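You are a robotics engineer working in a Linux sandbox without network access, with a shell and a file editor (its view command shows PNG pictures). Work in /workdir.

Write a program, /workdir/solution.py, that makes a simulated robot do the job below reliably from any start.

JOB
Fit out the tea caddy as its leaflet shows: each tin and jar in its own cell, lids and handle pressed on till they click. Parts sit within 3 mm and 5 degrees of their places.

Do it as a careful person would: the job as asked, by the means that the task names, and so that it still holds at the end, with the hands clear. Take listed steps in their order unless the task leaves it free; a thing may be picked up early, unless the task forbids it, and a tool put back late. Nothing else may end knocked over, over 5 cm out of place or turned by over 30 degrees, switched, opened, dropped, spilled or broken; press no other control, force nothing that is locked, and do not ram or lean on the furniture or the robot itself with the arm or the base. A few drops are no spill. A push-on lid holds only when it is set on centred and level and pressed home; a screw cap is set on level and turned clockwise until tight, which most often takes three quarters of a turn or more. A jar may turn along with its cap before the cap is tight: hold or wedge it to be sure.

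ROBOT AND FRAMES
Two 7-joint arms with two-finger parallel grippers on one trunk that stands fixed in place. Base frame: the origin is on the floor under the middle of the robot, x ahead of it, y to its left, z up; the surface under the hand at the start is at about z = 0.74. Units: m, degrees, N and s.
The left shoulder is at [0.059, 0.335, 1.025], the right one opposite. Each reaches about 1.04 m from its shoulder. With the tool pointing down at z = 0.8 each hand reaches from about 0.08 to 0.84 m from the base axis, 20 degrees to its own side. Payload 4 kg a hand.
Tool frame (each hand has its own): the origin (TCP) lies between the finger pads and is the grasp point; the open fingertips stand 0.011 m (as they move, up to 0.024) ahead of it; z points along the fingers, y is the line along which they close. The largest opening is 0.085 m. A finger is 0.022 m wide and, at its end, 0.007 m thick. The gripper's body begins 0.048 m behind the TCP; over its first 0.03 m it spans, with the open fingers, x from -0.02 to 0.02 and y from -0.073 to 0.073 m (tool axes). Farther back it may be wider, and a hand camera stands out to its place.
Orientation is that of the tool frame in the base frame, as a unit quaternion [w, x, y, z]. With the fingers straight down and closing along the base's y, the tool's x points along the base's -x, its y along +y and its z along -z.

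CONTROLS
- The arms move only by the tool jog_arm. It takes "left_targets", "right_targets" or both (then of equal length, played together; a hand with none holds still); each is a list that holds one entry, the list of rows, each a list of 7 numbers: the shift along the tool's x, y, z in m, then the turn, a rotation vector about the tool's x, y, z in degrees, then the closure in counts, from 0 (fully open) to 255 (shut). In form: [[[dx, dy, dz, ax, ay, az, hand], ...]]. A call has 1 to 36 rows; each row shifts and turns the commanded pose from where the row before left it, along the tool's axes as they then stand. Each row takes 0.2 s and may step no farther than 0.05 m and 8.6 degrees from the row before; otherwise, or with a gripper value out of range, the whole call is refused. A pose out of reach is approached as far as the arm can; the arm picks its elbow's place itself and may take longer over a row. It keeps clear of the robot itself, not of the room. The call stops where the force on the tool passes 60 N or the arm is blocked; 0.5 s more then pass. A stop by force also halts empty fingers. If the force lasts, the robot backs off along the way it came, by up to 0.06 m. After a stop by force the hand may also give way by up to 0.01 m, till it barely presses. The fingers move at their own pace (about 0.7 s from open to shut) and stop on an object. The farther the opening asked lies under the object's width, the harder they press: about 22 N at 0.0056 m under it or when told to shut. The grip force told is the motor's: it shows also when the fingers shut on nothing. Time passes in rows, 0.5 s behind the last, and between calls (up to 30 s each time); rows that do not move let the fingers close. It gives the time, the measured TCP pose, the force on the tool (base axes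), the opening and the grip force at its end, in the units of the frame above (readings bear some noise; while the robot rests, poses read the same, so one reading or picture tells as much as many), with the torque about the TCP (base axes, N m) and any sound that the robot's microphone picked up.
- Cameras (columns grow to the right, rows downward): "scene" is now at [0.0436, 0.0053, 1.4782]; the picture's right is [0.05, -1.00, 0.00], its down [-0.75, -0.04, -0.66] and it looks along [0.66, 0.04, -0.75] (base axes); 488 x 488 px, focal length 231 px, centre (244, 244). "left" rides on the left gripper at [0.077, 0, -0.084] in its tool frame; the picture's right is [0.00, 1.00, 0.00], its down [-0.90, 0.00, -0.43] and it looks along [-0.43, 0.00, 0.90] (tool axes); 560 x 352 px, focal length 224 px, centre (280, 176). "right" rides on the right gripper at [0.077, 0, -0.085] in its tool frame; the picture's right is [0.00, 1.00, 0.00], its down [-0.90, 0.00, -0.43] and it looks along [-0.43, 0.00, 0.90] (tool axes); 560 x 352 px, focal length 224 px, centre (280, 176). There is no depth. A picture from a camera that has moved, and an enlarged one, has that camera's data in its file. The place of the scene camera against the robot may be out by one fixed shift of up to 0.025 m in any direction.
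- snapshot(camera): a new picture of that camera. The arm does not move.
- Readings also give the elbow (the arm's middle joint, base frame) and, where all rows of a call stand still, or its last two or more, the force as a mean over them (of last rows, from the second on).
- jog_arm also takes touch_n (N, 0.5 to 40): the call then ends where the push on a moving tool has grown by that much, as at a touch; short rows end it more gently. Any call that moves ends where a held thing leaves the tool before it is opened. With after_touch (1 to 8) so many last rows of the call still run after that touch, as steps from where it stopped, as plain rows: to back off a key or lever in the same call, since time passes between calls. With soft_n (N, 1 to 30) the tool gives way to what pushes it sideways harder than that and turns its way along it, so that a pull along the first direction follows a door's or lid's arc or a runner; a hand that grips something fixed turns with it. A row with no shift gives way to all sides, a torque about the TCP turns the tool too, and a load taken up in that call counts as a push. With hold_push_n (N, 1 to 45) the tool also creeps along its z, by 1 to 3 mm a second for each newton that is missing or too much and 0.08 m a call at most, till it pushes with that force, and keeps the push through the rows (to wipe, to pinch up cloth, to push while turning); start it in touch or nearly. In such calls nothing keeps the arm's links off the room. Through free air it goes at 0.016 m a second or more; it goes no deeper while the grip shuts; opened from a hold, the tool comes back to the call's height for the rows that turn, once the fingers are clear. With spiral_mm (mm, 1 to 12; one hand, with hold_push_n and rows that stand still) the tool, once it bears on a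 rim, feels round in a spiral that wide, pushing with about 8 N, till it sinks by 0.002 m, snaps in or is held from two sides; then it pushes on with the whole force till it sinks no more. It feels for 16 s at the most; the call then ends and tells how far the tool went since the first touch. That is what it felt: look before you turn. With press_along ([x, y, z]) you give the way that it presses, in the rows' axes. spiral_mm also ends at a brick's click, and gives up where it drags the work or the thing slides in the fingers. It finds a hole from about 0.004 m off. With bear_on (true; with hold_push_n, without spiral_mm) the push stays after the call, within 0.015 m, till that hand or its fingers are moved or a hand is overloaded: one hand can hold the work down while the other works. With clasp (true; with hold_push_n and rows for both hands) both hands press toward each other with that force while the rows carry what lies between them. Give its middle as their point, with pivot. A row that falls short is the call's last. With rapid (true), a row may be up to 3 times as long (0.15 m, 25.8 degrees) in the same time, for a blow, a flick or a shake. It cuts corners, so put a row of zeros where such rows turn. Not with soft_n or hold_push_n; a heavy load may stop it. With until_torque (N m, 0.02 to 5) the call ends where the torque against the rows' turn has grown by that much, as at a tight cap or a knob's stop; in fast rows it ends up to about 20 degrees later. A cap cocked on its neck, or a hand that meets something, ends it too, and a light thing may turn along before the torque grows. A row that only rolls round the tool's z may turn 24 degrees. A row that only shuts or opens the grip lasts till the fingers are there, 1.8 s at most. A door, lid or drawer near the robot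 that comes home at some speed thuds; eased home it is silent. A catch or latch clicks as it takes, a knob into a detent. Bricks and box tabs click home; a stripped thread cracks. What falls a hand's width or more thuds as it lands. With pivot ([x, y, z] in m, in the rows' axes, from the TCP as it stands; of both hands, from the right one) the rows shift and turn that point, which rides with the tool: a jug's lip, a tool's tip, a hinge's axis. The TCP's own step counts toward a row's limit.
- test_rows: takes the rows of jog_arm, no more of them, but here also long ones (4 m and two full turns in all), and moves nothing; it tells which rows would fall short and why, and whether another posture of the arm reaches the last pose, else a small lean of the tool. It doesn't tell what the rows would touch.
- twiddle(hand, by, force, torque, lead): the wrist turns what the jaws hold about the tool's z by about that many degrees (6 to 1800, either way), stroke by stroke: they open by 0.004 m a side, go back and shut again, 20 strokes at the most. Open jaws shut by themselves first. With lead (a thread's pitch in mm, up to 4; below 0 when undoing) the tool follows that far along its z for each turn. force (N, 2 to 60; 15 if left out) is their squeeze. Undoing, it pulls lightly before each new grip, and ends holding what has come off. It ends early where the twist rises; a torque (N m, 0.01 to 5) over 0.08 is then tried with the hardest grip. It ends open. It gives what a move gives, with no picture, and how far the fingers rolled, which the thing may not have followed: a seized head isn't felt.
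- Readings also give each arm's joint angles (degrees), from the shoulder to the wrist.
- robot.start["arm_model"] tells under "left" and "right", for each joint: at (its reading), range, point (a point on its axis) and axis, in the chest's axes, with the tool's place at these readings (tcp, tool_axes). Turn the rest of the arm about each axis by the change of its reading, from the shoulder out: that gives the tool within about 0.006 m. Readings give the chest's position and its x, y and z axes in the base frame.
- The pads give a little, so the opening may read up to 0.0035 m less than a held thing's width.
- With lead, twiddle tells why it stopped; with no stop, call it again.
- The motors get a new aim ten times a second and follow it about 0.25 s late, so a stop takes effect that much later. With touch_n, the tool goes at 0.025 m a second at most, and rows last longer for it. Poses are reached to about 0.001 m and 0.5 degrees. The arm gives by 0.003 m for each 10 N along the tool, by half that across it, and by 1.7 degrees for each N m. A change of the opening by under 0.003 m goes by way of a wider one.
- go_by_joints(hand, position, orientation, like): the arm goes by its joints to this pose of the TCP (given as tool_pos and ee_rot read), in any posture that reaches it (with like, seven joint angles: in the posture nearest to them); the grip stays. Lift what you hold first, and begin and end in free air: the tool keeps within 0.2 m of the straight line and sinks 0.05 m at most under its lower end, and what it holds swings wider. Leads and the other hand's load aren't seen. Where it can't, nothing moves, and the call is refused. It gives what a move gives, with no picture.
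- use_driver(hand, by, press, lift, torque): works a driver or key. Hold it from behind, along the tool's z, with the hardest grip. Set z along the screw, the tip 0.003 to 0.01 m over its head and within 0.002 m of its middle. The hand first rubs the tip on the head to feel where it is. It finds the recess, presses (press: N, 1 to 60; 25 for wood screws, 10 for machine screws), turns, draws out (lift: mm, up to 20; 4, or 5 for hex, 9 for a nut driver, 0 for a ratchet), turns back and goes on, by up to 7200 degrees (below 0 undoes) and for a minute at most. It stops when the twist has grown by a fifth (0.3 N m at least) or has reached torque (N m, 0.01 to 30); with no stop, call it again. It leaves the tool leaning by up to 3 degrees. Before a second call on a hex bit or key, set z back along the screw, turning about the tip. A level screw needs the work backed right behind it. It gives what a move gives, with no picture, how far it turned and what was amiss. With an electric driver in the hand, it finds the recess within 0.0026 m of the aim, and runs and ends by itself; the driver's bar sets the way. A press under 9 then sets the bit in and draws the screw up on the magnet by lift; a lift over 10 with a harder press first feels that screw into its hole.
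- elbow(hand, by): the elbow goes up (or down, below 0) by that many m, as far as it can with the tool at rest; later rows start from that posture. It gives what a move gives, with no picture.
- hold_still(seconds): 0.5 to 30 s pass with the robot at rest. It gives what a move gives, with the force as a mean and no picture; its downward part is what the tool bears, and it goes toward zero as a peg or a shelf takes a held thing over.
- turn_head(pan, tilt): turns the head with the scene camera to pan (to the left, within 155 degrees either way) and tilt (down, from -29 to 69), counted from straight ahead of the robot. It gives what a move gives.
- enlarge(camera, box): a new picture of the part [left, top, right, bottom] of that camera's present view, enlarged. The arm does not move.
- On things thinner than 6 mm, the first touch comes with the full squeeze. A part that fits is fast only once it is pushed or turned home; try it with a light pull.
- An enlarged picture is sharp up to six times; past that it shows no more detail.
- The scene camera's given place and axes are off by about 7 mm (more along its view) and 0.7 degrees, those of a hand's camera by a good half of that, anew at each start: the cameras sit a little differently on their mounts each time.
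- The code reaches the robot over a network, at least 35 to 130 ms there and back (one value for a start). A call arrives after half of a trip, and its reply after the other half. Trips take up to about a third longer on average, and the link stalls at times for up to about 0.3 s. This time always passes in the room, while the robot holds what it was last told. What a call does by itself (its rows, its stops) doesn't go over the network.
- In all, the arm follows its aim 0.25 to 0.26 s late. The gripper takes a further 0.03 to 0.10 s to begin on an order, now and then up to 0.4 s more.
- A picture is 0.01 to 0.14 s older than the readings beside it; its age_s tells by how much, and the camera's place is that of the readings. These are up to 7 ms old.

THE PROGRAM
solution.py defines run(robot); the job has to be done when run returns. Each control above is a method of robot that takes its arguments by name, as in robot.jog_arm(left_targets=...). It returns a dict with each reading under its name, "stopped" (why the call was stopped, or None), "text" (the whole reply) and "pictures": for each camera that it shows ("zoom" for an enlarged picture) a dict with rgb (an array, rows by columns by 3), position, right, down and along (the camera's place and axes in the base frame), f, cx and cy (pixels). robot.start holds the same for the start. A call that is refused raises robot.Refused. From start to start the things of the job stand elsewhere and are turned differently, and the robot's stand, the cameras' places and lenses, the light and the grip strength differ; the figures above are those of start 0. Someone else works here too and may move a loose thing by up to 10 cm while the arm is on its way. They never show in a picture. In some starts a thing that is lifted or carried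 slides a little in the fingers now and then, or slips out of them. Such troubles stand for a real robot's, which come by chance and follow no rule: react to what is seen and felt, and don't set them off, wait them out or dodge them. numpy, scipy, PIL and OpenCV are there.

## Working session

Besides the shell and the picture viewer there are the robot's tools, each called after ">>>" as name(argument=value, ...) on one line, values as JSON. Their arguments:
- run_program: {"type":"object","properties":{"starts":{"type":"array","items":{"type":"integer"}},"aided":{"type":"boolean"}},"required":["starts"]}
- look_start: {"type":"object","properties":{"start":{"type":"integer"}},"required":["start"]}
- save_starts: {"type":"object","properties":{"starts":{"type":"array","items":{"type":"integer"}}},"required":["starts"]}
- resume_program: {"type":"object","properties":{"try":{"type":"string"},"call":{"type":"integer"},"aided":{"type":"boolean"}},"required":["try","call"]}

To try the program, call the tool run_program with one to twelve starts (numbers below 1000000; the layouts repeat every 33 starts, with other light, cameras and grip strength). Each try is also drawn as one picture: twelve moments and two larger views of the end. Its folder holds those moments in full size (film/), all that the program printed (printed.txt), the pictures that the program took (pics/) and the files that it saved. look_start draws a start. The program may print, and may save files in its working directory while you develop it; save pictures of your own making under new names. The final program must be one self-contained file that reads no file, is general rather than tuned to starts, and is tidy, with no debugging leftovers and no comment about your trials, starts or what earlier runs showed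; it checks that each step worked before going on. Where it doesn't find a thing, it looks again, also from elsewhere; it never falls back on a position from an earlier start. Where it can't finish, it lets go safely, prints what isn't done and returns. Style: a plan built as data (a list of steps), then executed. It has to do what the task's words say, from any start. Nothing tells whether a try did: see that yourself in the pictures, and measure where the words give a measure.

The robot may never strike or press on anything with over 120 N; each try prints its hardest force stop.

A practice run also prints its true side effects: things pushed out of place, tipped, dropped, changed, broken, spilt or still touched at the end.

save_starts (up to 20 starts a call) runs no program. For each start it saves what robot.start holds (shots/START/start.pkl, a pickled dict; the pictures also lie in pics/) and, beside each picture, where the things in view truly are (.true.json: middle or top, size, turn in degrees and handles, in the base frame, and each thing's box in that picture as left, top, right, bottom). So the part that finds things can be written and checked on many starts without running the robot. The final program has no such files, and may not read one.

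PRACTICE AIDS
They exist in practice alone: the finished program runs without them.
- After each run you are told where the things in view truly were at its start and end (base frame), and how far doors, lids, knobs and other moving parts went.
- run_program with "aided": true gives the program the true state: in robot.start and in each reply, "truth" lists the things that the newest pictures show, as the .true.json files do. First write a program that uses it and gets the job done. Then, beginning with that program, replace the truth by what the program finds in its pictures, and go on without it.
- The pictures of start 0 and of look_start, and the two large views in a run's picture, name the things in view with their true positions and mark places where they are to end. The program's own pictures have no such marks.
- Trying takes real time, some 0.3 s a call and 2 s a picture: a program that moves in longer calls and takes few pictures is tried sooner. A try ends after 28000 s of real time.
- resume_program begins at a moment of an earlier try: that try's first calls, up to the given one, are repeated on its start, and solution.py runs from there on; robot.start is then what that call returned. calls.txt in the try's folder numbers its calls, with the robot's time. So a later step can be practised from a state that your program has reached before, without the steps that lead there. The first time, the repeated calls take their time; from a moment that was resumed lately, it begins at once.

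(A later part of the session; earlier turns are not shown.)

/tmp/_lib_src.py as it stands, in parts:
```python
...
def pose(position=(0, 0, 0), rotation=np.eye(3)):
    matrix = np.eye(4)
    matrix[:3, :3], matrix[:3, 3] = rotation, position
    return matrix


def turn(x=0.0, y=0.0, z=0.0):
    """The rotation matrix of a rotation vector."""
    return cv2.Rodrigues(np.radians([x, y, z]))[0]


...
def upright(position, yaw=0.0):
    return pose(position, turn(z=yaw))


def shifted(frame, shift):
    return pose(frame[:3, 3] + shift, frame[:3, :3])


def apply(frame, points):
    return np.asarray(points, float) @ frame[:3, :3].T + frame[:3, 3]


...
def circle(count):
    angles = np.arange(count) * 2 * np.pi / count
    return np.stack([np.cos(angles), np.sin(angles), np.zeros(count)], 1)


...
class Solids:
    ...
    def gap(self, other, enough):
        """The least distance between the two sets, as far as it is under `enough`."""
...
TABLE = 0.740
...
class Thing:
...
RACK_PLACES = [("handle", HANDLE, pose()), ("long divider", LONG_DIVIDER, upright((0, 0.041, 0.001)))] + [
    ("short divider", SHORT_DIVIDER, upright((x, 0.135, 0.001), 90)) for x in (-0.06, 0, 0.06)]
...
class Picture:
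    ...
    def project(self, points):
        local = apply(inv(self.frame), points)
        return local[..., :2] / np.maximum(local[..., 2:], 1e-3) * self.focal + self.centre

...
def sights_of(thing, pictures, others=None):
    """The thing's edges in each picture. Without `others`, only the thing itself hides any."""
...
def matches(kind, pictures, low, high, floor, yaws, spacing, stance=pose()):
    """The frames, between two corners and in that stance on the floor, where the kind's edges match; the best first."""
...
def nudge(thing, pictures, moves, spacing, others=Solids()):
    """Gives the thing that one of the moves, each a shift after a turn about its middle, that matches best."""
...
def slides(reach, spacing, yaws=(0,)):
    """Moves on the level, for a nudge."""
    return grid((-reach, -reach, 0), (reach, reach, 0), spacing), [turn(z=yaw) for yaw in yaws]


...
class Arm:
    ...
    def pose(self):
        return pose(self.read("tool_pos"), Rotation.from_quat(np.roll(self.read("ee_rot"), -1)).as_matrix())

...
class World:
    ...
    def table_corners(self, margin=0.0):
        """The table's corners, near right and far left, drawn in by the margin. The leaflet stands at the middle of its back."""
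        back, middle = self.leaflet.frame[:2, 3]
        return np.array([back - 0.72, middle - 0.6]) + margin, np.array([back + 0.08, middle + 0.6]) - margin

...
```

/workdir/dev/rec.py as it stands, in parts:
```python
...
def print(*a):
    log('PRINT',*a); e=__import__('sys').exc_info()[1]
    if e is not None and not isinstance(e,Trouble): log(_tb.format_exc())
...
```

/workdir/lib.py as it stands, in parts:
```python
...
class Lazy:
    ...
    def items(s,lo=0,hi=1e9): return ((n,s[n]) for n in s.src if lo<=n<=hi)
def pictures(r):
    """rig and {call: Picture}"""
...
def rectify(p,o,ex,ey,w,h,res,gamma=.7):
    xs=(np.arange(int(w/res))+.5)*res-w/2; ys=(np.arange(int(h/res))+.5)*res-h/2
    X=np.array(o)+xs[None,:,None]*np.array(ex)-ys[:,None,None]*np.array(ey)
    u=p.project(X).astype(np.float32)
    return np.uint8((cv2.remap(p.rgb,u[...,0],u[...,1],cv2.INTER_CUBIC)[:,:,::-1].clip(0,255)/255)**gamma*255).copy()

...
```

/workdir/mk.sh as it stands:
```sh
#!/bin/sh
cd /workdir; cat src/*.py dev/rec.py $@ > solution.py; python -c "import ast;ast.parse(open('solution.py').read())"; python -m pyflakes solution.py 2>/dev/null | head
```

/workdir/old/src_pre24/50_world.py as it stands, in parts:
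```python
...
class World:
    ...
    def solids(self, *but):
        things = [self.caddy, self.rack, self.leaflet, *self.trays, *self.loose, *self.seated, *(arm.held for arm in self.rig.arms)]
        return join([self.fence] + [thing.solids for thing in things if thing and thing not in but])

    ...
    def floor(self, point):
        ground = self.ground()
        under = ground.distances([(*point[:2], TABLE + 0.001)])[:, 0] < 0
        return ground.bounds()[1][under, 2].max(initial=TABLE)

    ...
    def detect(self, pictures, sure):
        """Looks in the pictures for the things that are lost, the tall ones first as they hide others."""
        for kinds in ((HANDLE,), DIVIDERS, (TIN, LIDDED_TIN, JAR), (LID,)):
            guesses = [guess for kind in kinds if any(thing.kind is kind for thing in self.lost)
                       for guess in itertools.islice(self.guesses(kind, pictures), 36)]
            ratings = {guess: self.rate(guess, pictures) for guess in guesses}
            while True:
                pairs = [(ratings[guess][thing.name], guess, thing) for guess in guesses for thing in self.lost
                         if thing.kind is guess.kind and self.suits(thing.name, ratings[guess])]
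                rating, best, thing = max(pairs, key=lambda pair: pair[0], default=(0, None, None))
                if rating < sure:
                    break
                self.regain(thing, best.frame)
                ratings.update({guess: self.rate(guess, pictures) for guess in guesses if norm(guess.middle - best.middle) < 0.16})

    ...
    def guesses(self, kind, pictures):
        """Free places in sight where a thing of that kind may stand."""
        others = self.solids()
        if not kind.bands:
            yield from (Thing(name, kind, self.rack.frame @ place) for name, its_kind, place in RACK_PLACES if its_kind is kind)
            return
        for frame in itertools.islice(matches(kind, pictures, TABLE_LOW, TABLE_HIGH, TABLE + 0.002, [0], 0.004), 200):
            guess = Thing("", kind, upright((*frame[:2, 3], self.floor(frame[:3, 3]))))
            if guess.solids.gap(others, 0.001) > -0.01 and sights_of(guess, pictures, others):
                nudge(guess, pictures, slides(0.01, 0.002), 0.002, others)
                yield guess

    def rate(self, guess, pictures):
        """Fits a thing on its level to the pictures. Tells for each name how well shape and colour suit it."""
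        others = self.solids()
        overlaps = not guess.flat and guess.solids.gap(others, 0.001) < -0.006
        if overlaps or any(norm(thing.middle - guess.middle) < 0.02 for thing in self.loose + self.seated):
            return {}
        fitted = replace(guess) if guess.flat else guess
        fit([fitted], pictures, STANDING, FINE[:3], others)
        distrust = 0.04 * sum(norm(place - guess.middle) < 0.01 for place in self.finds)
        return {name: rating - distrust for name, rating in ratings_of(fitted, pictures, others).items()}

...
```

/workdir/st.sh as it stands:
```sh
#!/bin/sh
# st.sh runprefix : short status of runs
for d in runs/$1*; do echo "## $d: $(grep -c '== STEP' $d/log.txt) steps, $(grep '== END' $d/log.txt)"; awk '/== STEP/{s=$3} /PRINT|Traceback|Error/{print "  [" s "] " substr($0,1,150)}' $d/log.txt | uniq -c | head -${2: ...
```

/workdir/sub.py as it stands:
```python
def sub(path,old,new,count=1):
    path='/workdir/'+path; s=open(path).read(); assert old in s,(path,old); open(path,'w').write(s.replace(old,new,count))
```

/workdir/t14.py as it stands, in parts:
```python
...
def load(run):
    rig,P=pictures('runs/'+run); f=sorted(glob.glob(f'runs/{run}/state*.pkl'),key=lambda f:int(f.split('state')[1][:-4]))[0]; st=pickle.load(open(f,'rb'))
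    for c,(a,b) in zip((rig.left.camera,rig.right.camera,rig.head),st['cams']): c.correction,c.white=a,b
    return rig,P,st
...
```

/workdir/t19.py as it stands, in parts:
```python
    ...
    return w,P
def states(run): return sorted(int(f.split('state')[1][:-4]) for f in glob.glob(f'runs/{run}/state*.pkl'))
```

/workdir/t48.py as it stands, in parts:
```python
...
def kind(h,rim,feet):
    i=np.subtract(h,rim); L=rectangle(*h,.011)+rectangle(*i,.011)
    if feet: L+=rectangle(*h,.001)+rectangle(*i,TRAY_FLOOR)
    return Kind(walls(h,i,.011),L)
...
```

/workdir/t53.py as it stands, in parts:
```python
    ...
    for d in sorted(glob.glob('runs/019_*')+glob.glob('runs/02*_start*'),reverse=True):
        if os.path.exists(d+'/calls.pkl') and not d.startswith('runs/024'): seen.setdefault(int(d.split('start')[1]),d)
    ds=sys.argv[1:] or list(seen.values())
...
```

View /workdir/v/a.png

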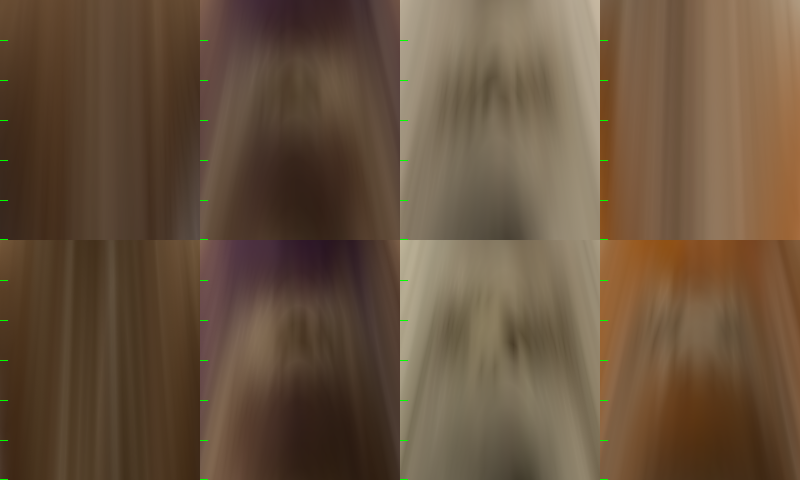

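```bash
cd /workdir; python - <<'E'
from sub import sub
f='src/50_world.py'
sub(f,'''            guesses = [guess for kind in kinds if any(thing.kind is kind for thing in self.lost)
                       for guess in itertools.islice(self.guesses(kind, pictures), 36)]
''','''            guesses = [guess for kind in kinds if any(thing.kind is kind for thing in self.lost)
                       for guess in self.guesses(kind, pictures)]
''')
sub(f,'''        """Free places in sight where a thing of that kind may stand."""
        others = self.solids()
        if not kind.bands:
            yield from (Thing(name, kind, self.rack.frame @ place) for name, its_kind, place in RACK_PLACES if its_kind is kind)
            return
        for frame in itertools.islice(matches(kind, pictures, *self.table_corners(), TABLE + 0.002, [0], 0.004), 200):
            guess = Thing("", kind, upright((*frame[:2, 3], self.floor(frame[:3, 3]))))
            if guess.solids.gap(others, 0.001) > -0.01 and sights_of(guess, pictures, others):
                nudge(guess, pictures, slides(0.01, 0.002), 0.002, others)
                yield guess
''','''        """Free places in sight where a thing of that kind may stand, and places just beside the likeliest."""
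        if not kind.bands:
            return [Thing(name, kind, self.rack.frame @ place) for name, its_kind, place in RACK_PLACES if its_kind is kind]
        others, guesses = self.solids(), []
        for frame in itertools.islice(matches(kind, pictures, *self.table_corners(), TABLE + 0.002, [0], 0.004), 200):
            guess = Thing("", kind, upright((*frame[:2, 3], self.floor(frame[:3, 3]))))
            if len(guesses) < 36 and self.vacant(guess, others, 0.01) and sights_of(guess, pictures, others):
                nudge(guess, pictures, slides(0.01, 0.002), 0.002, others)
                guesses.append(guess)
        return guesses + [replace(guess, frame=shifted(guess.frame, shift)) for guess in guesses[:3] for shift in circle(6) * 0.006]

    def vacant(self, guess, others, overlap):
        """Whether nothing that is known takes the guess's place."""
        return (all(norm(thing.middle - guess.middle) > 0.02 for thing in self.loose + self.seated)
                and (guess.flat or guess.solids.gap(others, 0.001) > -overlap))
''')
sub(f,'''        overlaps = not guess.flat and guess.solids.gap(others, 0.001) < -0.006
        if overlaps or any(norm(thing.middle - guess.middle) < 0.02 for thing in self.loose + self.seated):
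            return {}
''','''        if not self.vacant(guess, others, 0.006):
            return {}
''')
E
tail -n +44 /tmp/t53.txt | grep -v "lost \[\] bad \[\]" | cut -c1-190; wc -l /tmp/t53.txt; pkill -f t53.py; time python t53.py runs/026_start100 runs/023_start81 runs/023_start84 runs/025_start89 runs/025_start90 runs/021_start67
```

```text
49 /tmp/t53.txt
026_start100 cal [(0.9), (0.93), (0.95)] caddy 0.6 yaw 0.3 tray 6 sup [(0.87), (0.67)] pal [0.97, 1.04] lost [] bad []
023_start81 cal [(0.88), (0.92), (0.95)] caddy 0.4 yaw 0.3 tray 1 sup [(0.86), (0.76)] pal [1.0, 1.01] lost [] bad []
023_start84 cal [(0.93), (0.91), (0.99)] caddy 1.0 yaw -0.0 tray 1 sup [(0.75), (0.67)] pal [1.05, 1.11] lost [] bad []
025_start89 cal [(0.94), (0.92), (0.94)] caddy 1.2 yaw 0.1 tray 2 sup [(0.83), (0.71)] pal [1.03, 1.06] lost [] bad []
025_start90 cal [(0.88), (0.91), (0.95)] caddy 0.8 yaw -0.1 tray 2 sup [(0.77), (0.7)] pal [1.01, 0.95] lost [] bad []
021_start67 cal [(0.95), (0.9), (0.97)] caddy 0.9 yaw 0.4 tray 1 sup [(0.69), (0.7)] pal [1.12, 1.06] lost ['sugar'] bad []
real	1m21.779s
user	2m39.309s
sys	0m0.258s
```

```bash
cd /workdir; ./mk.sh; cp -r src old/src_027
```

```text
(no output)
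```

>>> run_program(starts=[103,108,109,110,111,112,113,114,115,116])

```text
start 103: the program ran to its end; ended at 857 s after 687 calls; force stops 0; side effects: none; picture: runs/027_start103/film.png
truly, at the start (base frame, m): tea caddy middle [0.529, 0.122, 0.761], turned 18.0 degrees; short divider middle [0.605, 0.47, 0.766], turned 0.0 degrees; short divider middle [0.605, 0.41, 0.766], turned 0.0 degrees; short divider middle [0.605, 0.35, 0.766], turned 0.0 degrees; long divider middle [0.699, 0.41, 0.766], turned -90.0 degrees; black tea tin middle [0.386, -0.204, 0.782], turned 47.0 degrees; green tea tin middle [0.72, -0.112, 0.787], turned -90.0 degrees; mint tea tin middle [0.847, -0.372, 0.782], turned 112.0 degrees; lemon tea tin middle [0.724, -0.447, 0.782], turned -98.0 degrees; coffee jar middle [0.834, -0.219, 0.776], turned -2.0 degrees; cocoa jar middle [0.641, -0.448, 0.776], turned -70.0 degrees; sugar jar middle [0.64, -0.177, 0.781], turned -18.0 degrees; honey jar middle [0.636, -0.329, 0.781], turned 42.0 degrees; tin lid middle [0.446, -0.115, 0.748], turned -113.0 degrees; tin lid middle [0.419, -0.302, 0.748], turned -99.0 degrees; tin lid middle [0.561, -0.125, 0.753], turned 110.0 degrees
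truly, at the end (base frame, m): tea caddy middle [0.529, 0.122, 0.761], turned 18.0 degrees; short divider middle [0.586, 0.14, 0.77], turned -72.0 degrees; short divider middle [0.53, 0.121, 0.77], turned -72.0 degrees; short divider middle [0.474, 0.103, 0.77], turned -72.0 degrees; long divider middle [0.53, 0.121, 0.77], turned 18.0 degrees; black tea tin middle [0.435, 0.123, 0.792], turned 77.0 degrees; green tea tin middle [0.492, 0.141, 0.792], turned -61.0 degrees; mint tea tin middle [0.548, 0.159, 0.792], turned 146.0 degrees; lemon tea tin middle [0.604, 0.177, 0.792], turned -66.0 degrees; coffee jar middle [0.454, 0.066, 0.786], turned 91.0 degrees; cocoa jar middle [0.51, 0.085, 0.786], turned -83.0 degrees; sugar jar middle [0.567, 0.101, 0.786], turned -60.0 degrees; honey jar middle [0.623, 0.12, 0.786], turned 76.0 degrees; tin lid middle [0.435, 0.123, 0.83], turned -98.0 degrees; tin lid middle [0.604, 0.177, 0.83], turned -22.0 degrees; tin lid middle [0.492, 0.141, 0.83], turned 95.0 degrees

start 108: the program ran to its end; ended at 818 s after 680 calls; force stops 0; side effects: none; picture: runs/027_start108/film.png
truly, at the start (base frame, m): tea caddy middle [0.53, 0.114, 0.761], turned 21.0 degrees; short divider middle [0.655, 0.47, 0.766], turned 0.0 degrees; short divider middle [0.655, 0.41, 0.766], turned 0.0 degrees; short divider middle [0.655, 0.35, 0.766], turned 0.0 degrees; long divider middle [0.749, 0.41, 0.766], turned -90.0 degrees; black tea tin middle [0.77, -0.256, 0.787], turned -90.0 degrees; green tea tin middle [0.875, -0.29, 0.782], turned 53.0 degrees; mint tea tin middle [0.604, -0.227, 0.787], turned -105.0 degrees; lemon tea tin middle [0.614, -0.11, 0.787], turned 102.0 degrees; coffee jar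 middle [0.498, -0.359, 0.776], turned 161.0 degrees; cocoa jar middle [0.745, 0.115, 0.776], turned -132.0 degrees; sugar jar middle [0.726, -0.175, 0.781], turned 77.0 degrees; honey jar middle [0.69, -0.256, 0.781], turned -90.0 degrees; tin lid middle [0.437, -0.154, 0.748], turned -71.0 degrees; tin lid middle [0.721, -0.101, 0.753], turned 75.0 degrees; tin lid middle [0.873, -0.175, 0.748], turned -111.0 degrees
truly, at the end (base frame, m): tea caddy middle [0.53, 0.114, 0.761], turned 21.0 degrees; short divider middle [0.585, 0.135, 0.77], turned -69.0 degrees; short divider middle [0.53, 0.114, 0.77], turned -69.0 degrees; short divider middle [0.474, 0.093, 0.77], turned -69.0 degrees; long divider middle [0.53, 0.114, 0.77], turned -159.0 degrees; black tea tin middle [0.435, 0.111, 0.792], turned -70.0 degrees; green tea tin middle [0.49, 0.131, 0.792], turned 77.0 degrees; mint tea tin middle [0.547, 0.151, 0.792], turned -86.0 degrees; lemon tea tin middle [0.6, 0.173, 0.792], turned 167.0 degrees; coffee jar middle [0.457, 0.056, 0.786], turned -103.0 degrees; cocoa jar middle [0.512, 0.076, 0.786], turned -21.0 degrees; sugar jar middle [0.567, 0.098, 0.786], turned 38.0 degrees; honey jar middle [0.623, 0.118, 0.786], turned -39.0 degrees; tin lid middle [0.435, 0.111, 0.83], turned 8.0 degrees; tin lid middle [0.49, 0.131, 0.83], turned 6.0 degrees; tin lid middle [0.6, 0.173, 0.83], turned -119.0 degrees

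start 109: the program ran to its end; ended at 760 s after 642 calls; force stops 0; side effects: none; picture: runs/027_start109/film.png
truly, at the start (base frame, m): tea caddy middle [0.58, 0.095, 0.761], turned -90.0 degrees; short divider middle [0.605, 0.47, 0.766], turned 0.0 degrees; short divider middle [0.605, 0.41, 0.766], turned 0.0 degrees; short divider middle [0.605, 0.35, 0.766], turned 0.0 degrees; long divider middle [0.699, 0.41, 0.766], turned -90.0 degrees; black tea tin middle [0.645, -0.243, 0.787], turned 117.0 degrees; green tea tin middle [0.699, 0.2, 0.782], turned -164.0 degrees; mint tea tin middle [0.65, -0.149, 0.787], turned -105.0 degrees; lemon tea tin middle [0.826, -0.294, 0.782], turned -114.0 degrees; coffee jar middle [0.36, -0.182, 0.776], turned 34.0 degrees; cocoa jar middle [0.444, -0.113, 0.776], turned 155.0 degrees; sugar jar middle [0.71, 0.068, 0.776], turned 0.0 degrees; honey jar middle [0.739, -0.442, 0.776], turned -72.0 degrees; tin lid middle [0.447, 0.088, 0.748], turned 88.0 degrees; tin lid middle [0.46, -0.413, 0.748], turned 99.0 degrees; tin lid middle [0.869, -0.182, 0.748], turned 46.0 degrees
truly, at the end (base frame, m): tea caddy middle [0.58, 0.095, 0.761], turned -90.0 degrees; short divider middle [0.58, 0.036, 0.77], turned 0.0 degrees; short divider middle [0.581, 0.095, 0.77], turned 0.0 degrees; short divider middle [0.58, 0.154, 0.77], turned 0.0 degrees; long divider middle [0.58, 0.095, 0.77], turned -90.0 degrees; black tea tin middle [0.608, 0.185, 0.792], turned 132.0 degrees; green tea tin middle [0.609, 0.123, 0.792], turned 139.0 degrees; mint tea tin middle [0.609, 0.065, 0.792], turned -46.0 degrees; lemon tea tin middle [0.61, 0.006, 0.792], turned -59.0 degrees; coffee jar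 middle [0.55, 0.184, 0.786], turned 78.0 degrees; cocoa jar middle [0.55, 0.125, 0.786], turned 156.0 degrees; sugar jar middle [0.55, 0.066, 0.786], turned -30.0 degrees; honey jar middle [0.551, 0.006, 0.786], turned -12.0 degrees; tin lid middle [0.608, 0.185, 0.83], turned 72.0 degrees; tin lid middle [0.61, 0.006, 0.83], turned -165.0 degrees; tin lid middle [0.609, 0.065, 0.83], turned 90.0 degrees

start 110: the program ran to its end; ended at 980 s after 805 calls; force stops 0; side effects: none; picture: runs/027_start110/film.png
truly, at the start (base frame, m): tea caddy middle [0.455, 0.06, 0.761], turned -5.0 degrees; short divider middle [0.605, 0.42, 0.766], turned 0.0 degrees; short divider middle [0.605, 0.36, 0.766], turned 0.0 degrees; short divider middle [0.605, 0.3, 0.766], turned 0.0 degrees; long divider middle [0.699, 0.36, 0.766], turned -90.0 degrees; black tea tin middle [0.626, -0.078, 0.782], turned -70.0 degrees; green tea tin middle [0.666, 0.042, 0.782], turned 87.0 degrees; mint tea tin middle [0.359, -0.263, 0.782], turned -13.0 degrees; lemon tea tin middle [0.76, -0.479, 0.782], turned -102.0 degrees; coffee jar middle [0.909, -0.269, 0.776], turned 63.0 degrees; cocoa jar middle [0.401, -0.492, 0.776], turned 41.0 degrees; sugar jar middle [0.735, -0.209, 0.781], turned 164.0 degrees; honey jar middle [0.713, -0.085, 0.776], turned -109.0 degrees; tin lid middle [0.447, -0.298, 0.748], turned 13.0 degrees; tin lid middle [0.829, -0.228, 0.748], turned 77.0 degrees; tin lid middle [0.449, -0.119, 0.748], turned -18.0 degrees
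truly, at the end (base frame, m): tea caddy middle [0.455, 0.06, 0.761], turned -5.0 degrees; short divider middle [0.514, 0.056, 0.77], turned -95.0 degrees; short divider middle [0.455, 0.06, 0.77], turned -95.0 degrees; short divider middle [0.396, 0.066, 0.77], turned -95.0 degrees; long divider middle [0.455, 0.06, 0.77], turned -5.0 degrees; black tea tin middle [0.368, 0.097, 0.792], turned -47.0 degrees; green tea tin middle [0.429, 0.091, 0.792], turned 95.0 degrees; mint tea tin middle [0.485, 0.086, 0.792], turned 27.0 degrees; lemon tea tin middle [0.545, 0.081, 0.792], turned -81.0 degrees; coffee jar middle [0.365, 0.038, 0.786], turned -168.0 degrees; cocoa jar middle [0.423, 0.034, 0.786], turned 111.0 degrees; sugar jar middle [0.483, 0.028, 0.786], turned 99.0 degrees; honey jar middle [0.541, 0.023, 0.786], turned -84.0 degrees; tin lid middle [0.485, 0.086, 0.83], turned 83.0 degrees; tin lid middle [0.545, 0.081, 0.83], turned 56.0 degrees; tin lid middle [0.368, 0.097, 0.83], turned 15.0 degrees

start 111: the program ran to its end; ended at 833 s after 691 calls; force stops 0; side effects: none; picture: runs/027_start111/film.png
truly, at the start (base frame, m): tea caddy middle [0.447, 0.111, 0.761], turned 34.0 degrees; short divider middle [0.605, 0.47, 0.766], turned 0.0 degrees; short divider middle [0.605, 0.41, 0.766], turned 0.0 degrees; short divider middle [0.605, 0.35, 0.766], turned 0.0 degrees; long divider middle [0.699, 0.41, 0.766], turned -90.0 degrees; black tea tin middle [0.883, -0.268, 0.782], turned 127.0 degrees; green tea tin middle [0.723, -0.022, 0.782], turned 176.0 degrees; mint tea tin middle [0.718, -0.268, 0.787], turned 18.0 degrees; lemon tea tin middle [0.627, -0.108, 0.787], turned -61.0 degrees; coffee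 jar middle [0.378, -0.262, 0.776], turned -38.0 degrees; cocoa jar middle [0.427, -0.123, 0.776], turned -18.0 degrees; sugar jar middle [0.712, 0.112, 0.776], turned 38.0 degrees; honey jar middle [0.64, -0.256, 0.781], turned -90.0 degrees; tin lid middle [0.669, 0.207, 0.748], turned -101.0 degrees; tin lid middle [0.648, 0.027, 0.748], turned 85.0 degrees; tin lid middle [0.839, -0.166, 0.748], turned -70.0 degrees
truly, at the end (base frame, m): tea caddy middle [0.447, 0.111, 0.761], turned 34.0 degrees; short divider middle [0.496, 0.143, 0.77], turned -56.0 degrees; short divider middle [0.447, 0.11, 0.77], turned -56.0 degrees; short divider middle [0.398, 0.078, 0.77], turned -57.0 degrees; long divider middle [0.447, 0.111, 0.77], turned 34.0 degrees; black tea tin middle [0.358, 0.086, 0.792], turned -126.0 degrees; green tea tin middle [0.406, 0.119, 0.792], turned 165.0 degrees; mint tea tin middle [0.454, 0.15, 0.792], turned 60.0 degrees; lemon tea tin middle [0.504, 0.184, 0.792], turned -44.0 degrees; coffee jar middle [0.388, 0.037, 0.786], turned -35.0 degrees; cocoa jar middle [0.438, 0.069, 0.786], turned 15.0 degrees; sugar jar middle [0.486, 0.103, 0.786], turned 41.0 degrees; honey jar middle [0.537, 0.136, 0.786], turned -117.0 degrees; tin lid middle [0.406, 0.119, 0.83], turned -63.0 degrees; tin lid middle [0.358, 0.086, 0.83], turned 88.0 degrees; tin lid middle [0.454, 0.15, 0.83], turned -96.0 degrees

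start 112: the program ran to its end; ended at 769 s after 629 calls; force stops 0; side effects: none; picture: runs/027_start112/film.png
truly, at the start (base frame, m): tea caddy middle [0.58, 0.095, 0.761], turned -90.0 degrees; short divider middle [0.605, 0.47, 0.766], turned 0.0 degrees; short divider middle [0.605, 0.41, 0.766], turned 0.0 degrees; short divider middle [0.605, 0.35, 0.766], turned 0.0 degrees; long divider middle [0.699, 0.41, 0.766], turned -90.0 degrees; black tea tin middle [0.562, -0.43, 0.782], turned 65.0 degrees; green tea tin middle [0.72, -0.112, 0.787], turned -90.0 degrees; mint tea tin middle [0.644, -0.21, 0.787], turned 59.0 degrees; lemon tea tin middle [0.705, -0.033, 0.782], turned 106.0 degrees; coffee jar middle [0.593, -0.332, 0.781], turned 119.0 degrees; cocoa jar middle [0.835, -0.184, 0.776], turned -151.0 degrees; sugar jar middle [0.447, -0.262, 0.776], turned 162.0 degrees; honey jar middle [0.875, -0.366, 0.776], turned -66.0 degrees; tin lid middle [0.457, 0.108, 0.748], turned -157.0 degrees; tin lid middle [0.556, -0.117, 0.753], turned -51.0 degrees; tin lid middle [0.56, -0.256, 0.753], turned 90.0 degrees
truly, at the end (base frame, m): tea caddy middle [0.58, 0.095, 0.761], turned -90.0 degrees; short divider middle [0.58, 0.036, 0.77], turned 0.0 degrees; short divider middle [0.58, 0.095, 0.77], turned 0.0 degrees; short divider middle [0.58, 0.154, 0.77], turned 0.0 degrees; long divider middle [0.58, 0.095, 0.77], turned -90.0 degrees; black tea tin middle [0.609, 0.184, 0.792], turned 167.0 degrees; green tea tin middle [0.609, 0.125, 0.792], turned -67.0 degrees; mint tea tin middle [0.609, 0.066, 0.792], turned 118.0 degrees; lemon tea tin middle [0.61, 0.005, 0.792], turned 135.0 degrees; coffee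 jar middle [0.551, 0.184, 0.786], turned 103.0 degrees; cocoa jar middle [0.55, 0.125, 0.786], turned -122.0 degrees; sugar jar middle [0.551, 0.066, 0.786], turned -78.0 degrees; honey jar middle [0.55, 0.007, 0.786], turned -111.0 degrees; tin lid middle [0.609, 0.184, 0.83], turned -175.0 degrees; tin lid middle [0.609, 0.125, 0.83], turned -88.0 degrees; tin lid middle [0.61, 0.005, 0.83], turned -165.0 degrees

start 113: the program ran to its end; ended at 808 s after 686 calls; force stops 0; side effects: none; picture: runs/027_start113/film.png
truly, at the start (base frame, m): tea caddy middle [0.534, 0.079, 0.761], turned 167.0 degrees; short divider middle [0.605, 0.47, 0.766], turned 0.0 degrees; short divider middle [0.605, 0.41, 0.766], turned 0.0 degrees; short divider middle [0.605, 0.35, 0.766], turned 0.0 degrees; long divider middle [0.699, 0.41, 0.766], turned -90.0 degrees; black tea tin middle [0.705, -0.408, 0.782], turned 68.0 degrees; green tea tin middle [0.595, -0.447, 0.782], turned 163.0 degrees; mint tea tin middle [0.821, -0.375, 0.782], turned 28.0 degrees; lemon tea tin middle [0.834, -0.276, 0.782], turned -90.0 degrees; coffee jar middle [0.386, -0.161, 0.776], turned -53.0 degrees; cocoa jar middle [0.473, -0.175, 0.776], turned 59.0 degrees; sugar jar middle [0.402, -0.077, 0.776], turned 59.0 degrees; honey jar middle [0.71, -0.28, 0.781], turned -106.0 degrees; tin lid middle [0.56, -0.112, 0.753], turned 90.0 degrees; tin lid middle [0.706, -0.186, 0.753], turned -91.0 degrees; tin lid middle [0.439, -0.338, 0.748], turned -178.0 degrees
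truly, at the end (base frame, m): tea caddy middle [0.534, 0.079, 0.761], turned 167.0 degrees; short divider middle [0.477, 0.091, 0.77], turned -103.0 degrees; short divider middle [0.534, 0.079, 0.77], turned -103.0 degrees; short divider middle [0.592, 0.066, 0.77], turned -103.0 degrees; long divider middle [0.535, 0.078, 0.77], turned -13.0 degrees; black tea tin middle [0.614, 0.032, 0.792], turned 115.0 degrees; green tea tin middle [0.555, 0.044, 0.792], turned 179.0 degrees; mint tea tin middle [0.497, 0.056, 0.792], turned 47.0 degrees; lemon tea tin middle [0.44, 0.069, 0.792], turned -89.0 degrees; coffee jar middle [0.627, 0.089, 0.786], turned -80.0 degrees; cocoa jar middle [0.569, 0.101, 0.786], turned 135.0 degrees; sugar jar middle [0.512, 0.115, 0.786], turned 61.0 degrees; honey jar middle [0.453, 0.127, 0.786], turned -164.0 degrees; tin lid middle [0.614, 0.032, 0.83], turned 77.0 degrees; tin lid middle [0.555, 0.044, 0.83], turned -149.0 degrees; tin lid middle [0.44, 0.069, 0.83], turned 170.0 degrees

start 114: the program ran to its end; ended at 892 s after 709 calls; force stops 0; side effects: none; picture: runs/027_start114/film.png
truly, at the start (base frame, m): tea caddy middle [0.647, 0.101, 0.761], turned -92.0 degrees; short divider middle [0.605, 0.47, 0.766], turned 0.0 degrees; short divider middle [0.605, 0.41, 0.766], turned 0.0 degrees; short divider middle [0.605, 0.35, 0.766], turned 0.0 degrees; long divider middle [0.699, 0.41, 0.766], turned -90.0 degrees; black tea tin middle [0.648, -0.327, 0.787], turned 64.0 degrees; green tea tin middle [0.431, -0.102, 0.782], turned -14.0 degrees; mint tea tin middle [0.522, -0.42, 0.782], turned 0.0 degrees; lemon tea tin middle [0.72, -0.184, 0.787], turned -90.0 degrees;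 coffee jar middle [0.359, -0.239, 0.776], turned 64.0 degrees; cocoa jar middle [0.667, -0.106, 0.781], turned 52.0 degrees; sugar jar middle [0.473, 0.034, 0.776], turned -176.0 degrees; honey jar middle [0.64, -0.256, 0.781], turned -90.0 degrees; tin lid middle [0.826, -0.168, 0.748], turned 145.0 degrees; tin lid middle [0.566, -0.15, 0.753], turned 74.0 degrees; tin lid middle [0.725, -0.299, 0.753], turned -179.0 degrees
truly, at the end (base frame, m): tea caddy middle [0.647, 0.101, 0.761], turned -92.0 degrees; short divider middle [0.646, 0.042, 0.77], turned -2.0 degrees; short divider middle [0.647, 0.101, 0.77], turned -1.0 degrees; short divider middle [0.648, 0.161, 0.77], turned -2.0 degrees; long divider middle [0.647, 0.102, 0.77], turned -92.0 degrees; black tea tin middle [0.678, 0.19, 0.792], turned 151.0 degrees; green tea tin middle [0.677, 0.129, 0.792], turned -44.0 degrees; mint tea tin middle [0.675, 0.071, 0.792], turned 14.0 degrees; lemon tea tin middle [0.673, 0.013, 0.792], turned -45.0 degrees; coffee jar middle [0.62, 0.19, 0.786], turned 107.0 degrees; cocoa jar middle [0.619, 0.132, 0.786], turned 34.0 degrees; sugar jar middle [0.618, 0.073, 0.786], turned -103.0 degrees; honey jar middle [0.616, 0.013, 0.786], turned -62.0 degrees; tin lid middle [0.677, 0.129, 0.83], turned 161.0 degrees; tin lid middle [0.678, 0.19, 0.83], turned 57.0 degrees; tin lid middle [0.673, 0.013, 0.83], turned -121.0 degrees

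start 115: the program ran to its end; ended at 835 s after 689 calls; force stops 0; side effects: none; picture: runs/027_start115/film.png
truly, at the start (base frame, m): tea caddy middle [0.567, 0.132, 0.761], turned -179.0 degrees; short divider middle [0.605, 0.47, 0.766], turned 0.0 degrees; short divider middle [0.605, 0.41, 0.766], turned 0.0 degrees; short divider middle [0.605, 0.35, 0.766], turned 0.0 degrees; long divider middle [0.699, 0.41, 0.766], turned -90.0 degrees; black tea tin middle [0.409, -0.171, 0.782], turned -15.0 degrees; green tea tin middle [0.74, -0.408, 0.782], turned 165.0 degrees; mint tea tin middle [0.386, -0.364, 0.782], turned 10.0 degrees; lemon tea tin middle [0.877, -0.283, 0.782], turned -99.0 degrees; coffee jar middle [0.587, -0.316, 0.781], turned 7.0 degrees; cocoa jar middle [0.64, -0.126, 0.781], turned 127.0 degrees; sugar jar middle [0.683, -0.021, 0.776], turned -111.0 degrees; honey jar middle [0.531, -0.43, 0.776], turned -65.0 degrees; tin lid middle [0.82, -0.177, 0.748], turned -162.0 degrees; tin lid middle [0.673, -0.254, 0.753], turned -144.0 degrees; tin lid middle [0.582, 0.01, 0.748], turned 147.0 degrees
truly, at the end (base frame, m): tea caddy middle [0.567, 0.132, 0.761], turned -179.0 degrees; short divider middle [0.509, 0.131, 0.77], turned -90.0 degrees; short divider middle [0.567, 0.132, 0.77], turned -89.0 degrees; short divider middle [0.626, 0.132, 0.77], turned -90.0 degrees; long divider middle [0.567, 0.132, 0.77], turned 1.0 degrees; black tea tin middle [0.655, 0.105, 0.792], turned 29.0 degrees; green tea tin middle [0.597, 0.102, 0.792], turned -153.0 degrees; mint tea tin middle [0.54, 0.103, 0.792], turned 81.0 degrees; lemon tea tin middle [0.478, 0.101, 0.792], turned -98.0 degrees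; coffee jar middle [0.656, 0.163, 0.786], turned -8.0 degrees; cocoa jar middle [0.596, 0.161, 0.786], turned 116.0 degrees; sugar jar middle [0.536, 0.16, 0.786], turned 176.0 degrees; honey jar middle [0.478, 0.16, 0.786], turned -4.0 degrees; tin lid middle [0.478, 0.101, 0.83], turned 154.0 degrees; tin lid middle [0.54, 0.103, 0.83], turned -164.0 degrees; tin lid middle [0.655, 0.105, 0.83], turned -155.0 degrees

start 116: the program ran to its end; ended at 826 s after 672 calls; force stops 0; side effects: none; picture: runs/027_start116/film.png
truly, at the start (base frame, m): tea caddy middle [0.58, 0.095, 0.761], turned -90.0 degrees; short divider middle [0.605, 0.47, 0.766], turned 0.0 degrees; short divider middle [0.605, 0.41, 0.766], turned 0.0 degrees; short divider middle [0.605, 0.35, 0.766], turned 0.0 degrees; long divider middle [0.699, 0.41, 0.766], turned -90.0 degrees; black tea tin middle [0.72, -0.256, 0.787], turned -90.0 degrees; green tea tin middle [0.569, -0.25, 0.787], turned -71.0 degrees; mint tea tin middle [0.842, -0.18, 0.782], turned 32.0 degrees; lemon tea tin middle [0.707, 0.175, 0.782], turned -77.0 degrees; coffee jar middle [0.463, -0.354, 0.776], turned 150.0 degrees; cocoa jar middle [0.551, -0.155, 0.781], turned 10.0 degrees; sugar jar middle [0.674, -0.16, 0.781], turned 79.0 degrees; honey jar middle [0.441, -0.098, 0.776], turned -160.0 degrees; tin lid middle [0.452, -0.27, 0.748], turned 72.0 degrees; tin lid middle [0.681, -0.436, 0.748], turned 98.0 degrees; tin lid middle [0.599, -0.414, 0.748], turned -80.0 degrees
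truly, at the end (base frame, m): tea caddy middle [0.58, 0.095, 0.761], turned -90.0 degrees; short divider middle [0.58, 0.036, 0.77], turned 0.0 degrees; short divider middle [0.58, 0.095, 0.77], turned 0.0 degrees; short divider middle [0.58, 0.154, 0.77], turned 0.0 degrees; long divider middle [0.579, 0.095, 0.77], turned -90.0 degrees; black tea tin middle [0.608, 0.184, 0.792], turned -59.0 degrees; green tea tin middle [0.609, 0.124, 0.792], turned -72.0 degrees; mint tea tin middle [0.608, 0.067, 0.792], turned 80.0 degrees; lemon tea tin middle [0.608, 0.005, 0.792], turned -136.0 degrees; coffee jar middle [0.55, 0.184, 0.786], turned -105.0 degrees; cocoa jar middle [0.55, 0.124, 0.786], turned 10.0 degrees; sugar jar middle [0.551, 0.066, 0.786], turned 109.0 degrees; honey jar middle [0.55, 0.007, 0.786], turned -161.0 degrees; tin lid middle [0.608, 0.184, 0.83], turned 87.0 degrees; tin lid middle [0.608, 0.005, 0.83], turned 157.0 degrees; tin lid middle [0.608, 0.067, 0.83], turned 73.0 degrees
```

```bash
cd /workdir; ./st.sh 027 8 | cut -c1-140; cat judge.py | head -40
```

```text
## runs/027_start103: 17 steps, == END 687 856.7 cpu 90 real 1088 MB 267
      1   [16] PRINT The caddy is fitted out.
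## runs/027_start108: 18 steps, == END 680 818.0 cpu 80 real 1086 MB 235
      1   [2] PRINT short divider: the short divider slipped out of the hand
      1   [16] PRINT The caddy is fitted out.
## runs/027_start109: 17 steps, == END 642 760.1 cpu 74 real 1008 MB 236
      1   [16] PRINT The caddy is fitted out.
## runs/027_start110: 22 steps, == END 805 979.9 cpu 94 real 1312 MB 238
      1   [0] PRINT short divider: the short divider slipped out of the hand
      1   [9] PRINT the green tea does not sit well and is set in again
      2   [12] PRINT the coffee does not sit well and is set in again
      1   [16] PRINT handle: the handle slipped out of the hand
      1   [16] PRINT The caddy is fitted out.
## runs/027_start111: 19 steps, == END 691 832.8 cpu 83 real 1110 MB 245
      1   [6] PRINT mint tea: the mint tea is not as it was
      1   [10] PRINT the black tea does not sit well and is set in again
      1   [16] PRINT The caddy is fitted out.
## runs/027_start112: 17 steps, == END 629 768.5 cpu 76 real 1018 MB 236
      1   [16] PRINT The caddy is fitted out.
## runs/027_start113: 19 steps, == END 686 808.3 cpu 85 real 1103 MB 244
      1   [4] PRINT black tea: the black tea is not as it was
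      1   [11] PRINT the mint tea does not sit well and is set in again
      1   [16] PRINT The caddy is fitted out.
## runs/027_start114: 19 steps, == END 709 891.9 cpu 91 real 1188 MB 250
      1   [11] PRINT the lemon tea does not sit well and is set in again
      1   [13] PRINT cocoa: the cocoa slipped out of the hand
      1   [16] PRINT The caddy is fitted out.
## runs/027_start115: 20 steps, == END 689 834.6 cpu 83 real 1091 MB 244
      1   [5] PRINT green tea: the green tea is not as it was
      1   [9] PRINT the green tea does not sit well and is set in again
      1   [10] PRINT the mint tea does not sit well and is set in again
      1   [16] PRINT The caddy is fitted out.
## runs/027_start116: 18 steps, == END 672 825.7 cpu 79 real 1061 MB 236
      1   [10] PRINT the mint tea does not sit well and is set in again
      1   [16] PRINT The caddy is fitted out.
from lib import *
X=[-.0885,-.0295,.0295,.0885]
for d in sorted(glob.glob(f'runs/{sys.argv[1]}*')):
    try: C=calls(d)
    except Exception: continue
    T=[r['truth'] for n,nm,k,r in C if isinstance(r,dict) and r.get('truth')]
    if len(C)<300 or not T: continue
    last={}
    for t in T[-60:]:
        for x in t:
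            if isinstance(x,dict) and 'centre' in x: last[x['name']]=x
    c=last['tea caddy']; f=upright(c['centre'],c['yaw']); out=[]
    for n,x,y in [(n+' tin',x,.0295) for n,x in zip(TEAS,X)]+[(n+' jar',x,-.0295) for n,x in zip(PANTRY,X)]:
        e=(apply(inv(f),last[n]['centre'])[:2]-(x,y))*1000; out.append(f'{norm(e):.1f}({e[0]:.0f},{e[1]:.0f})')
    h=[x for k,x in last.items() if 'handle' in k]
    print(d[5:],' '.join(out),'handle',h and ((apply(inv(f),h[0]['centre'])*1000).round().tolist(),h[0]['tilt']))
```

```bash
cd /workdir; ls runs/027_start110 | grep -v state; ls runs/027_start110/film; ls runs/027_start110/pics | tail -4; grep -E "OFF|PRINT" runs/027_start110/log.txt | tail -14
```

```text
calls.pkl
calls.txt
film
film.png
log.txt
pics
printed.txt
solution.py
00_0s.png
01_43s.png
02_94s.png
03_132s.png
04_187s.png
05_238s.png
06_332s.png
07_412s.png
08_569s.png
09_781s.png
10_869s.png
11_980s.png
843_zoom.json
843_zoom.png
855_zoom.json
855_zoom.png
   OFF black 1.9 mint  1.3 lemon 0.7 green 1.4
   OFF black 1.5 mint  1.6 lemon 0.8 green 2.1
   OFF black 1.7 mint  1.6 lemon 1.1 green 1.5
PRINT the coffee does not sit well and is set in again
   OFF black 1.1 mint  1.1 lemon 1.5 green 1.8
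PRINT the coffee does not sit well and is set in again
   OFF black 1.7 mint  1.7 lemon 1.2 green 1.5
   OFF black 0.6 mint  1.7 lemon 1.0 green 1.5 coffe 1.1
   OFF black 0.4 mint  1.7 lemon 1.1 green 1.6 coffe 1.2 cocoa 0.1
   OFF black 1.5 mint  2.0 lemon 0.6 green 0.5 coffe 0.6 cocoa 1.2 sugar 0.7
   OFF black 0.6 mint  1.9 lemon 1.3 green 1.8 coffe 1.1 cocoa 0.3 sugar 0.8 honey 0.6
PRINT handle: the handle slipped out of the hand
   OFF black 2.0 mint  2.0 lemon 1.5 green 2.0 coffe 1.1 cocoa 0.1 sugar 0.9 honey 0.6
PRINT The caddy is fitted out.
```

View /workdir/runs/027_start110/film.png

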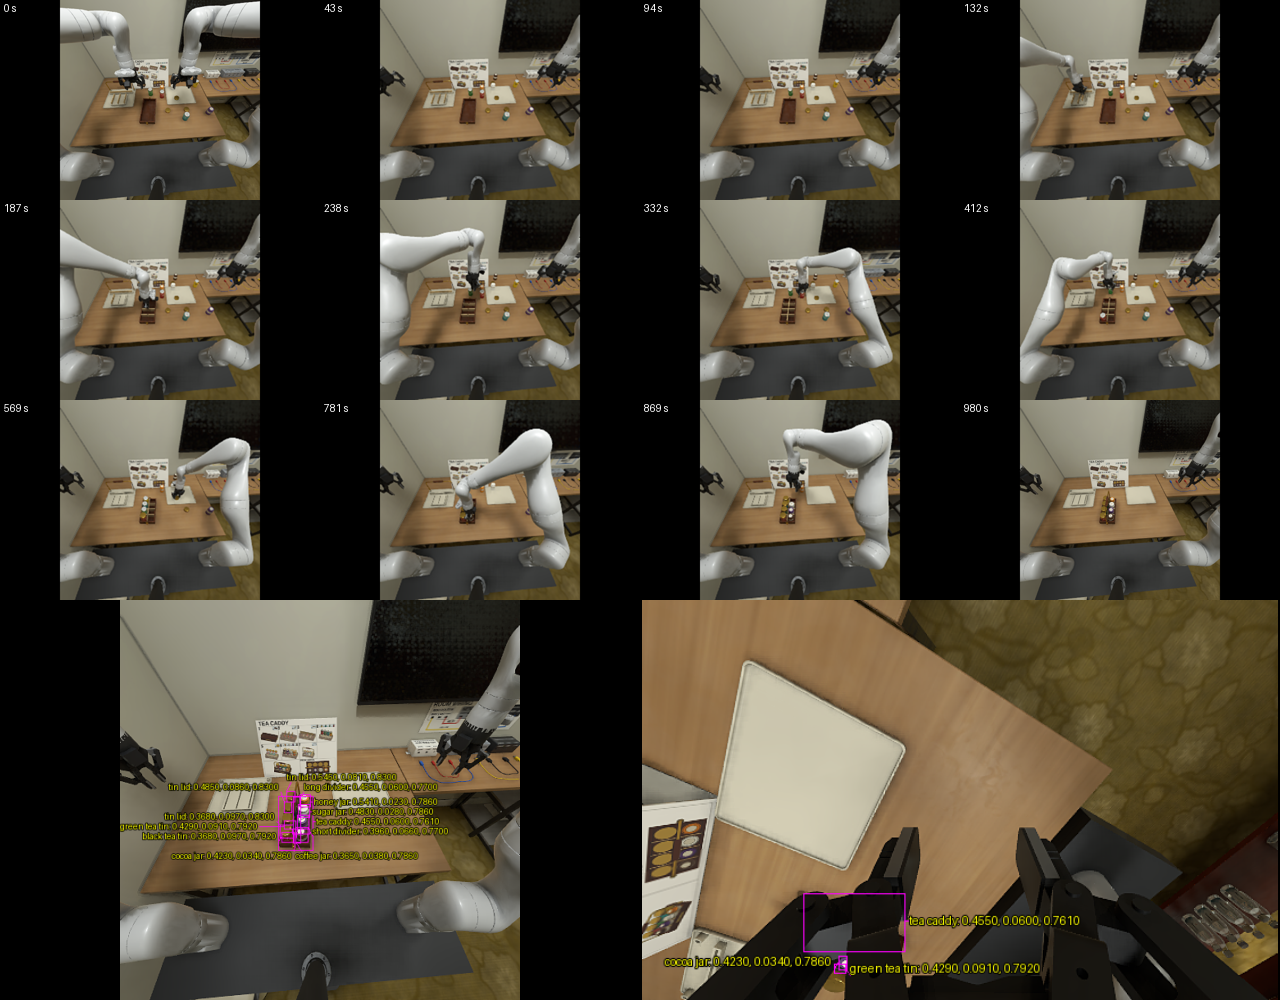

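```bash
cd /workdir; cat runs/027_start110/printed.txt | cut -c1-200 | head -5; cat > off.py <<'E'
# off.py: stdin lines "start cx cy yaw  8 x (x y)" in mm -> offsets from cell middles (the caddy's yaw is rounded to 1 degree)
import sys,numpy as np
X=[-88.5,-29.5,29.5,88.5]; P=np.array([(x,29.5) for x in X]+[(x,-29.5) for x in X])
for l in sys.stdin:
    v=list(map(float,l.split()))
    if not v: continue
    p=np.reshape(v[4:],(-1,2))-v[1:3]; a=np.radians(v[3]); R=np.array([[np.cos(a),-np.sin(a)],[np.sin(a),np.cos(a)]])
    e=np.linalg.norm(p@R-P,axis=1); print(int(v[0]),e.round(1),'max',e.max().round(1))
E
python off.py <<'E'
103 529 122 18 435 123 492 141 548 159 604 177 454 66 510 85 567 101 623 120
108 530 114 21 435 111 490 131 547 151 600 173 457 56 512 76 567 98 623 118
109 580 95 -90 608 185 609 123 609 65 610 6 550 184 550 125 550 66 551 6
110 455 60 -5 368 97 429 91 485 86 545 81 365 38 423 34 483 28 541 23
111 447 111 34 358 86 406 119 454 150 504 184 388 37 438 69 486 103 537 136
112 580 95 -90 609 184 609 125 609 66 610 5 551 184 550 125 551 66 550 7
113 534 79 167 614 32 555 44 497 56 440 69 627 89 569 101 512 115 453 127
114 647 101 -92 678 190 677 129 675 71 673 13 620 190 619 132 618 73 616 13
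115 567 132 -179 655 105 597 102 540 103 478 101 656 163 596 161 536 160 478 160
116 580 95 -90 608 184 609 124 608 67 608 5 550 184 550 124 551 66 550 7
E
```

```text
103 [0.8 0.2 0.2 0.4 0.6 0.2 2.2 1.5] max 2.2
108 [2.2 1.9 1.1 2.1 1.6 1.  1.5 0.3] max 2.2
109 [2.1 1.6 0.7 0.7 0.7 0.7 0.7 0.7] max 2.1
110 [1.4 1.3 2.1 1.  0.8 0.8 1.2 0.4] max 2.1
111 [0.9 0.1 2.2 1.  2.1 1.5 2.  0.1] max 2.2
112 [0.7 0.7 0.7 1.6 0.7 0.7 0.7 0.7] max 1.6
113 [1.7 1.2 1.8 1.6 1.2 0.4 0.6 1.5] max 1.8
114 [2.2 0.7 0.7 1.5 0.8 0.7 1.6 1.7] max 2.2
115 [1.4 1.  2.2 1.  1.  1.  1.4 0. ] max 2.2
116 [1.6 0.7 2.1 2.1 0.7 0.7 0.7 0.7] max 2.1
```

```bash
cd /workdir; cat > t56.py <<'E'
from t10 import *
seen={}
for d in sorted(glob.glob('runs/02[0-7]_start*'),reverse=True):
    if not d.startswith('runs/024'): seen.setdefault(int(d.split('start')[1])%33,d)
ims=[]
for s,d in sorted(seen.items()):
    rig_,P=pictures(d); fs=glob.glob(d+'/state*.pkl')
    if not fs: continue
    st=pickle.load(open(min(fs,key=lambda f:int(f.split('state')[1][:-4])),'rb')); rig_.head.correction=st['cams'][2][0]
    L=st['world'].get('leaflet')
    if not L or L[0]!='T': continue
    face=L[3]@pose((-0.0715,0,0.133),turn(y=-61.7)); ps=[P[n] for n in list(P)[3:6]]
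    row=[]
    for u,v,w,h in ((.085,-.152,.095,.07),(-.1052,-.1,.135,.07)):
        o=apply(face,(u,v,0)); p=max(ps,key=lambda p:min(*p.project(o),*(p.size-p.project(o))))
        row.append(rectify(p,o,-face[:3,1],face[:3,0],w+1e-6,h+1e-6,.001))
    im=np.hstack(row); cv2.putText(im,str(s),(2,66),0,.4,(255,0,0)); ims.append(im)
print(len(ims)); ims+=[ims[0]*0]*(-len(ims)%5)
cv2.imwrite('v/a.png',np.vstack([np.hstack(ims[k:k+5]) for k in range(0,len(ims),5)]))
E
python t56.py
```

```text
33
```

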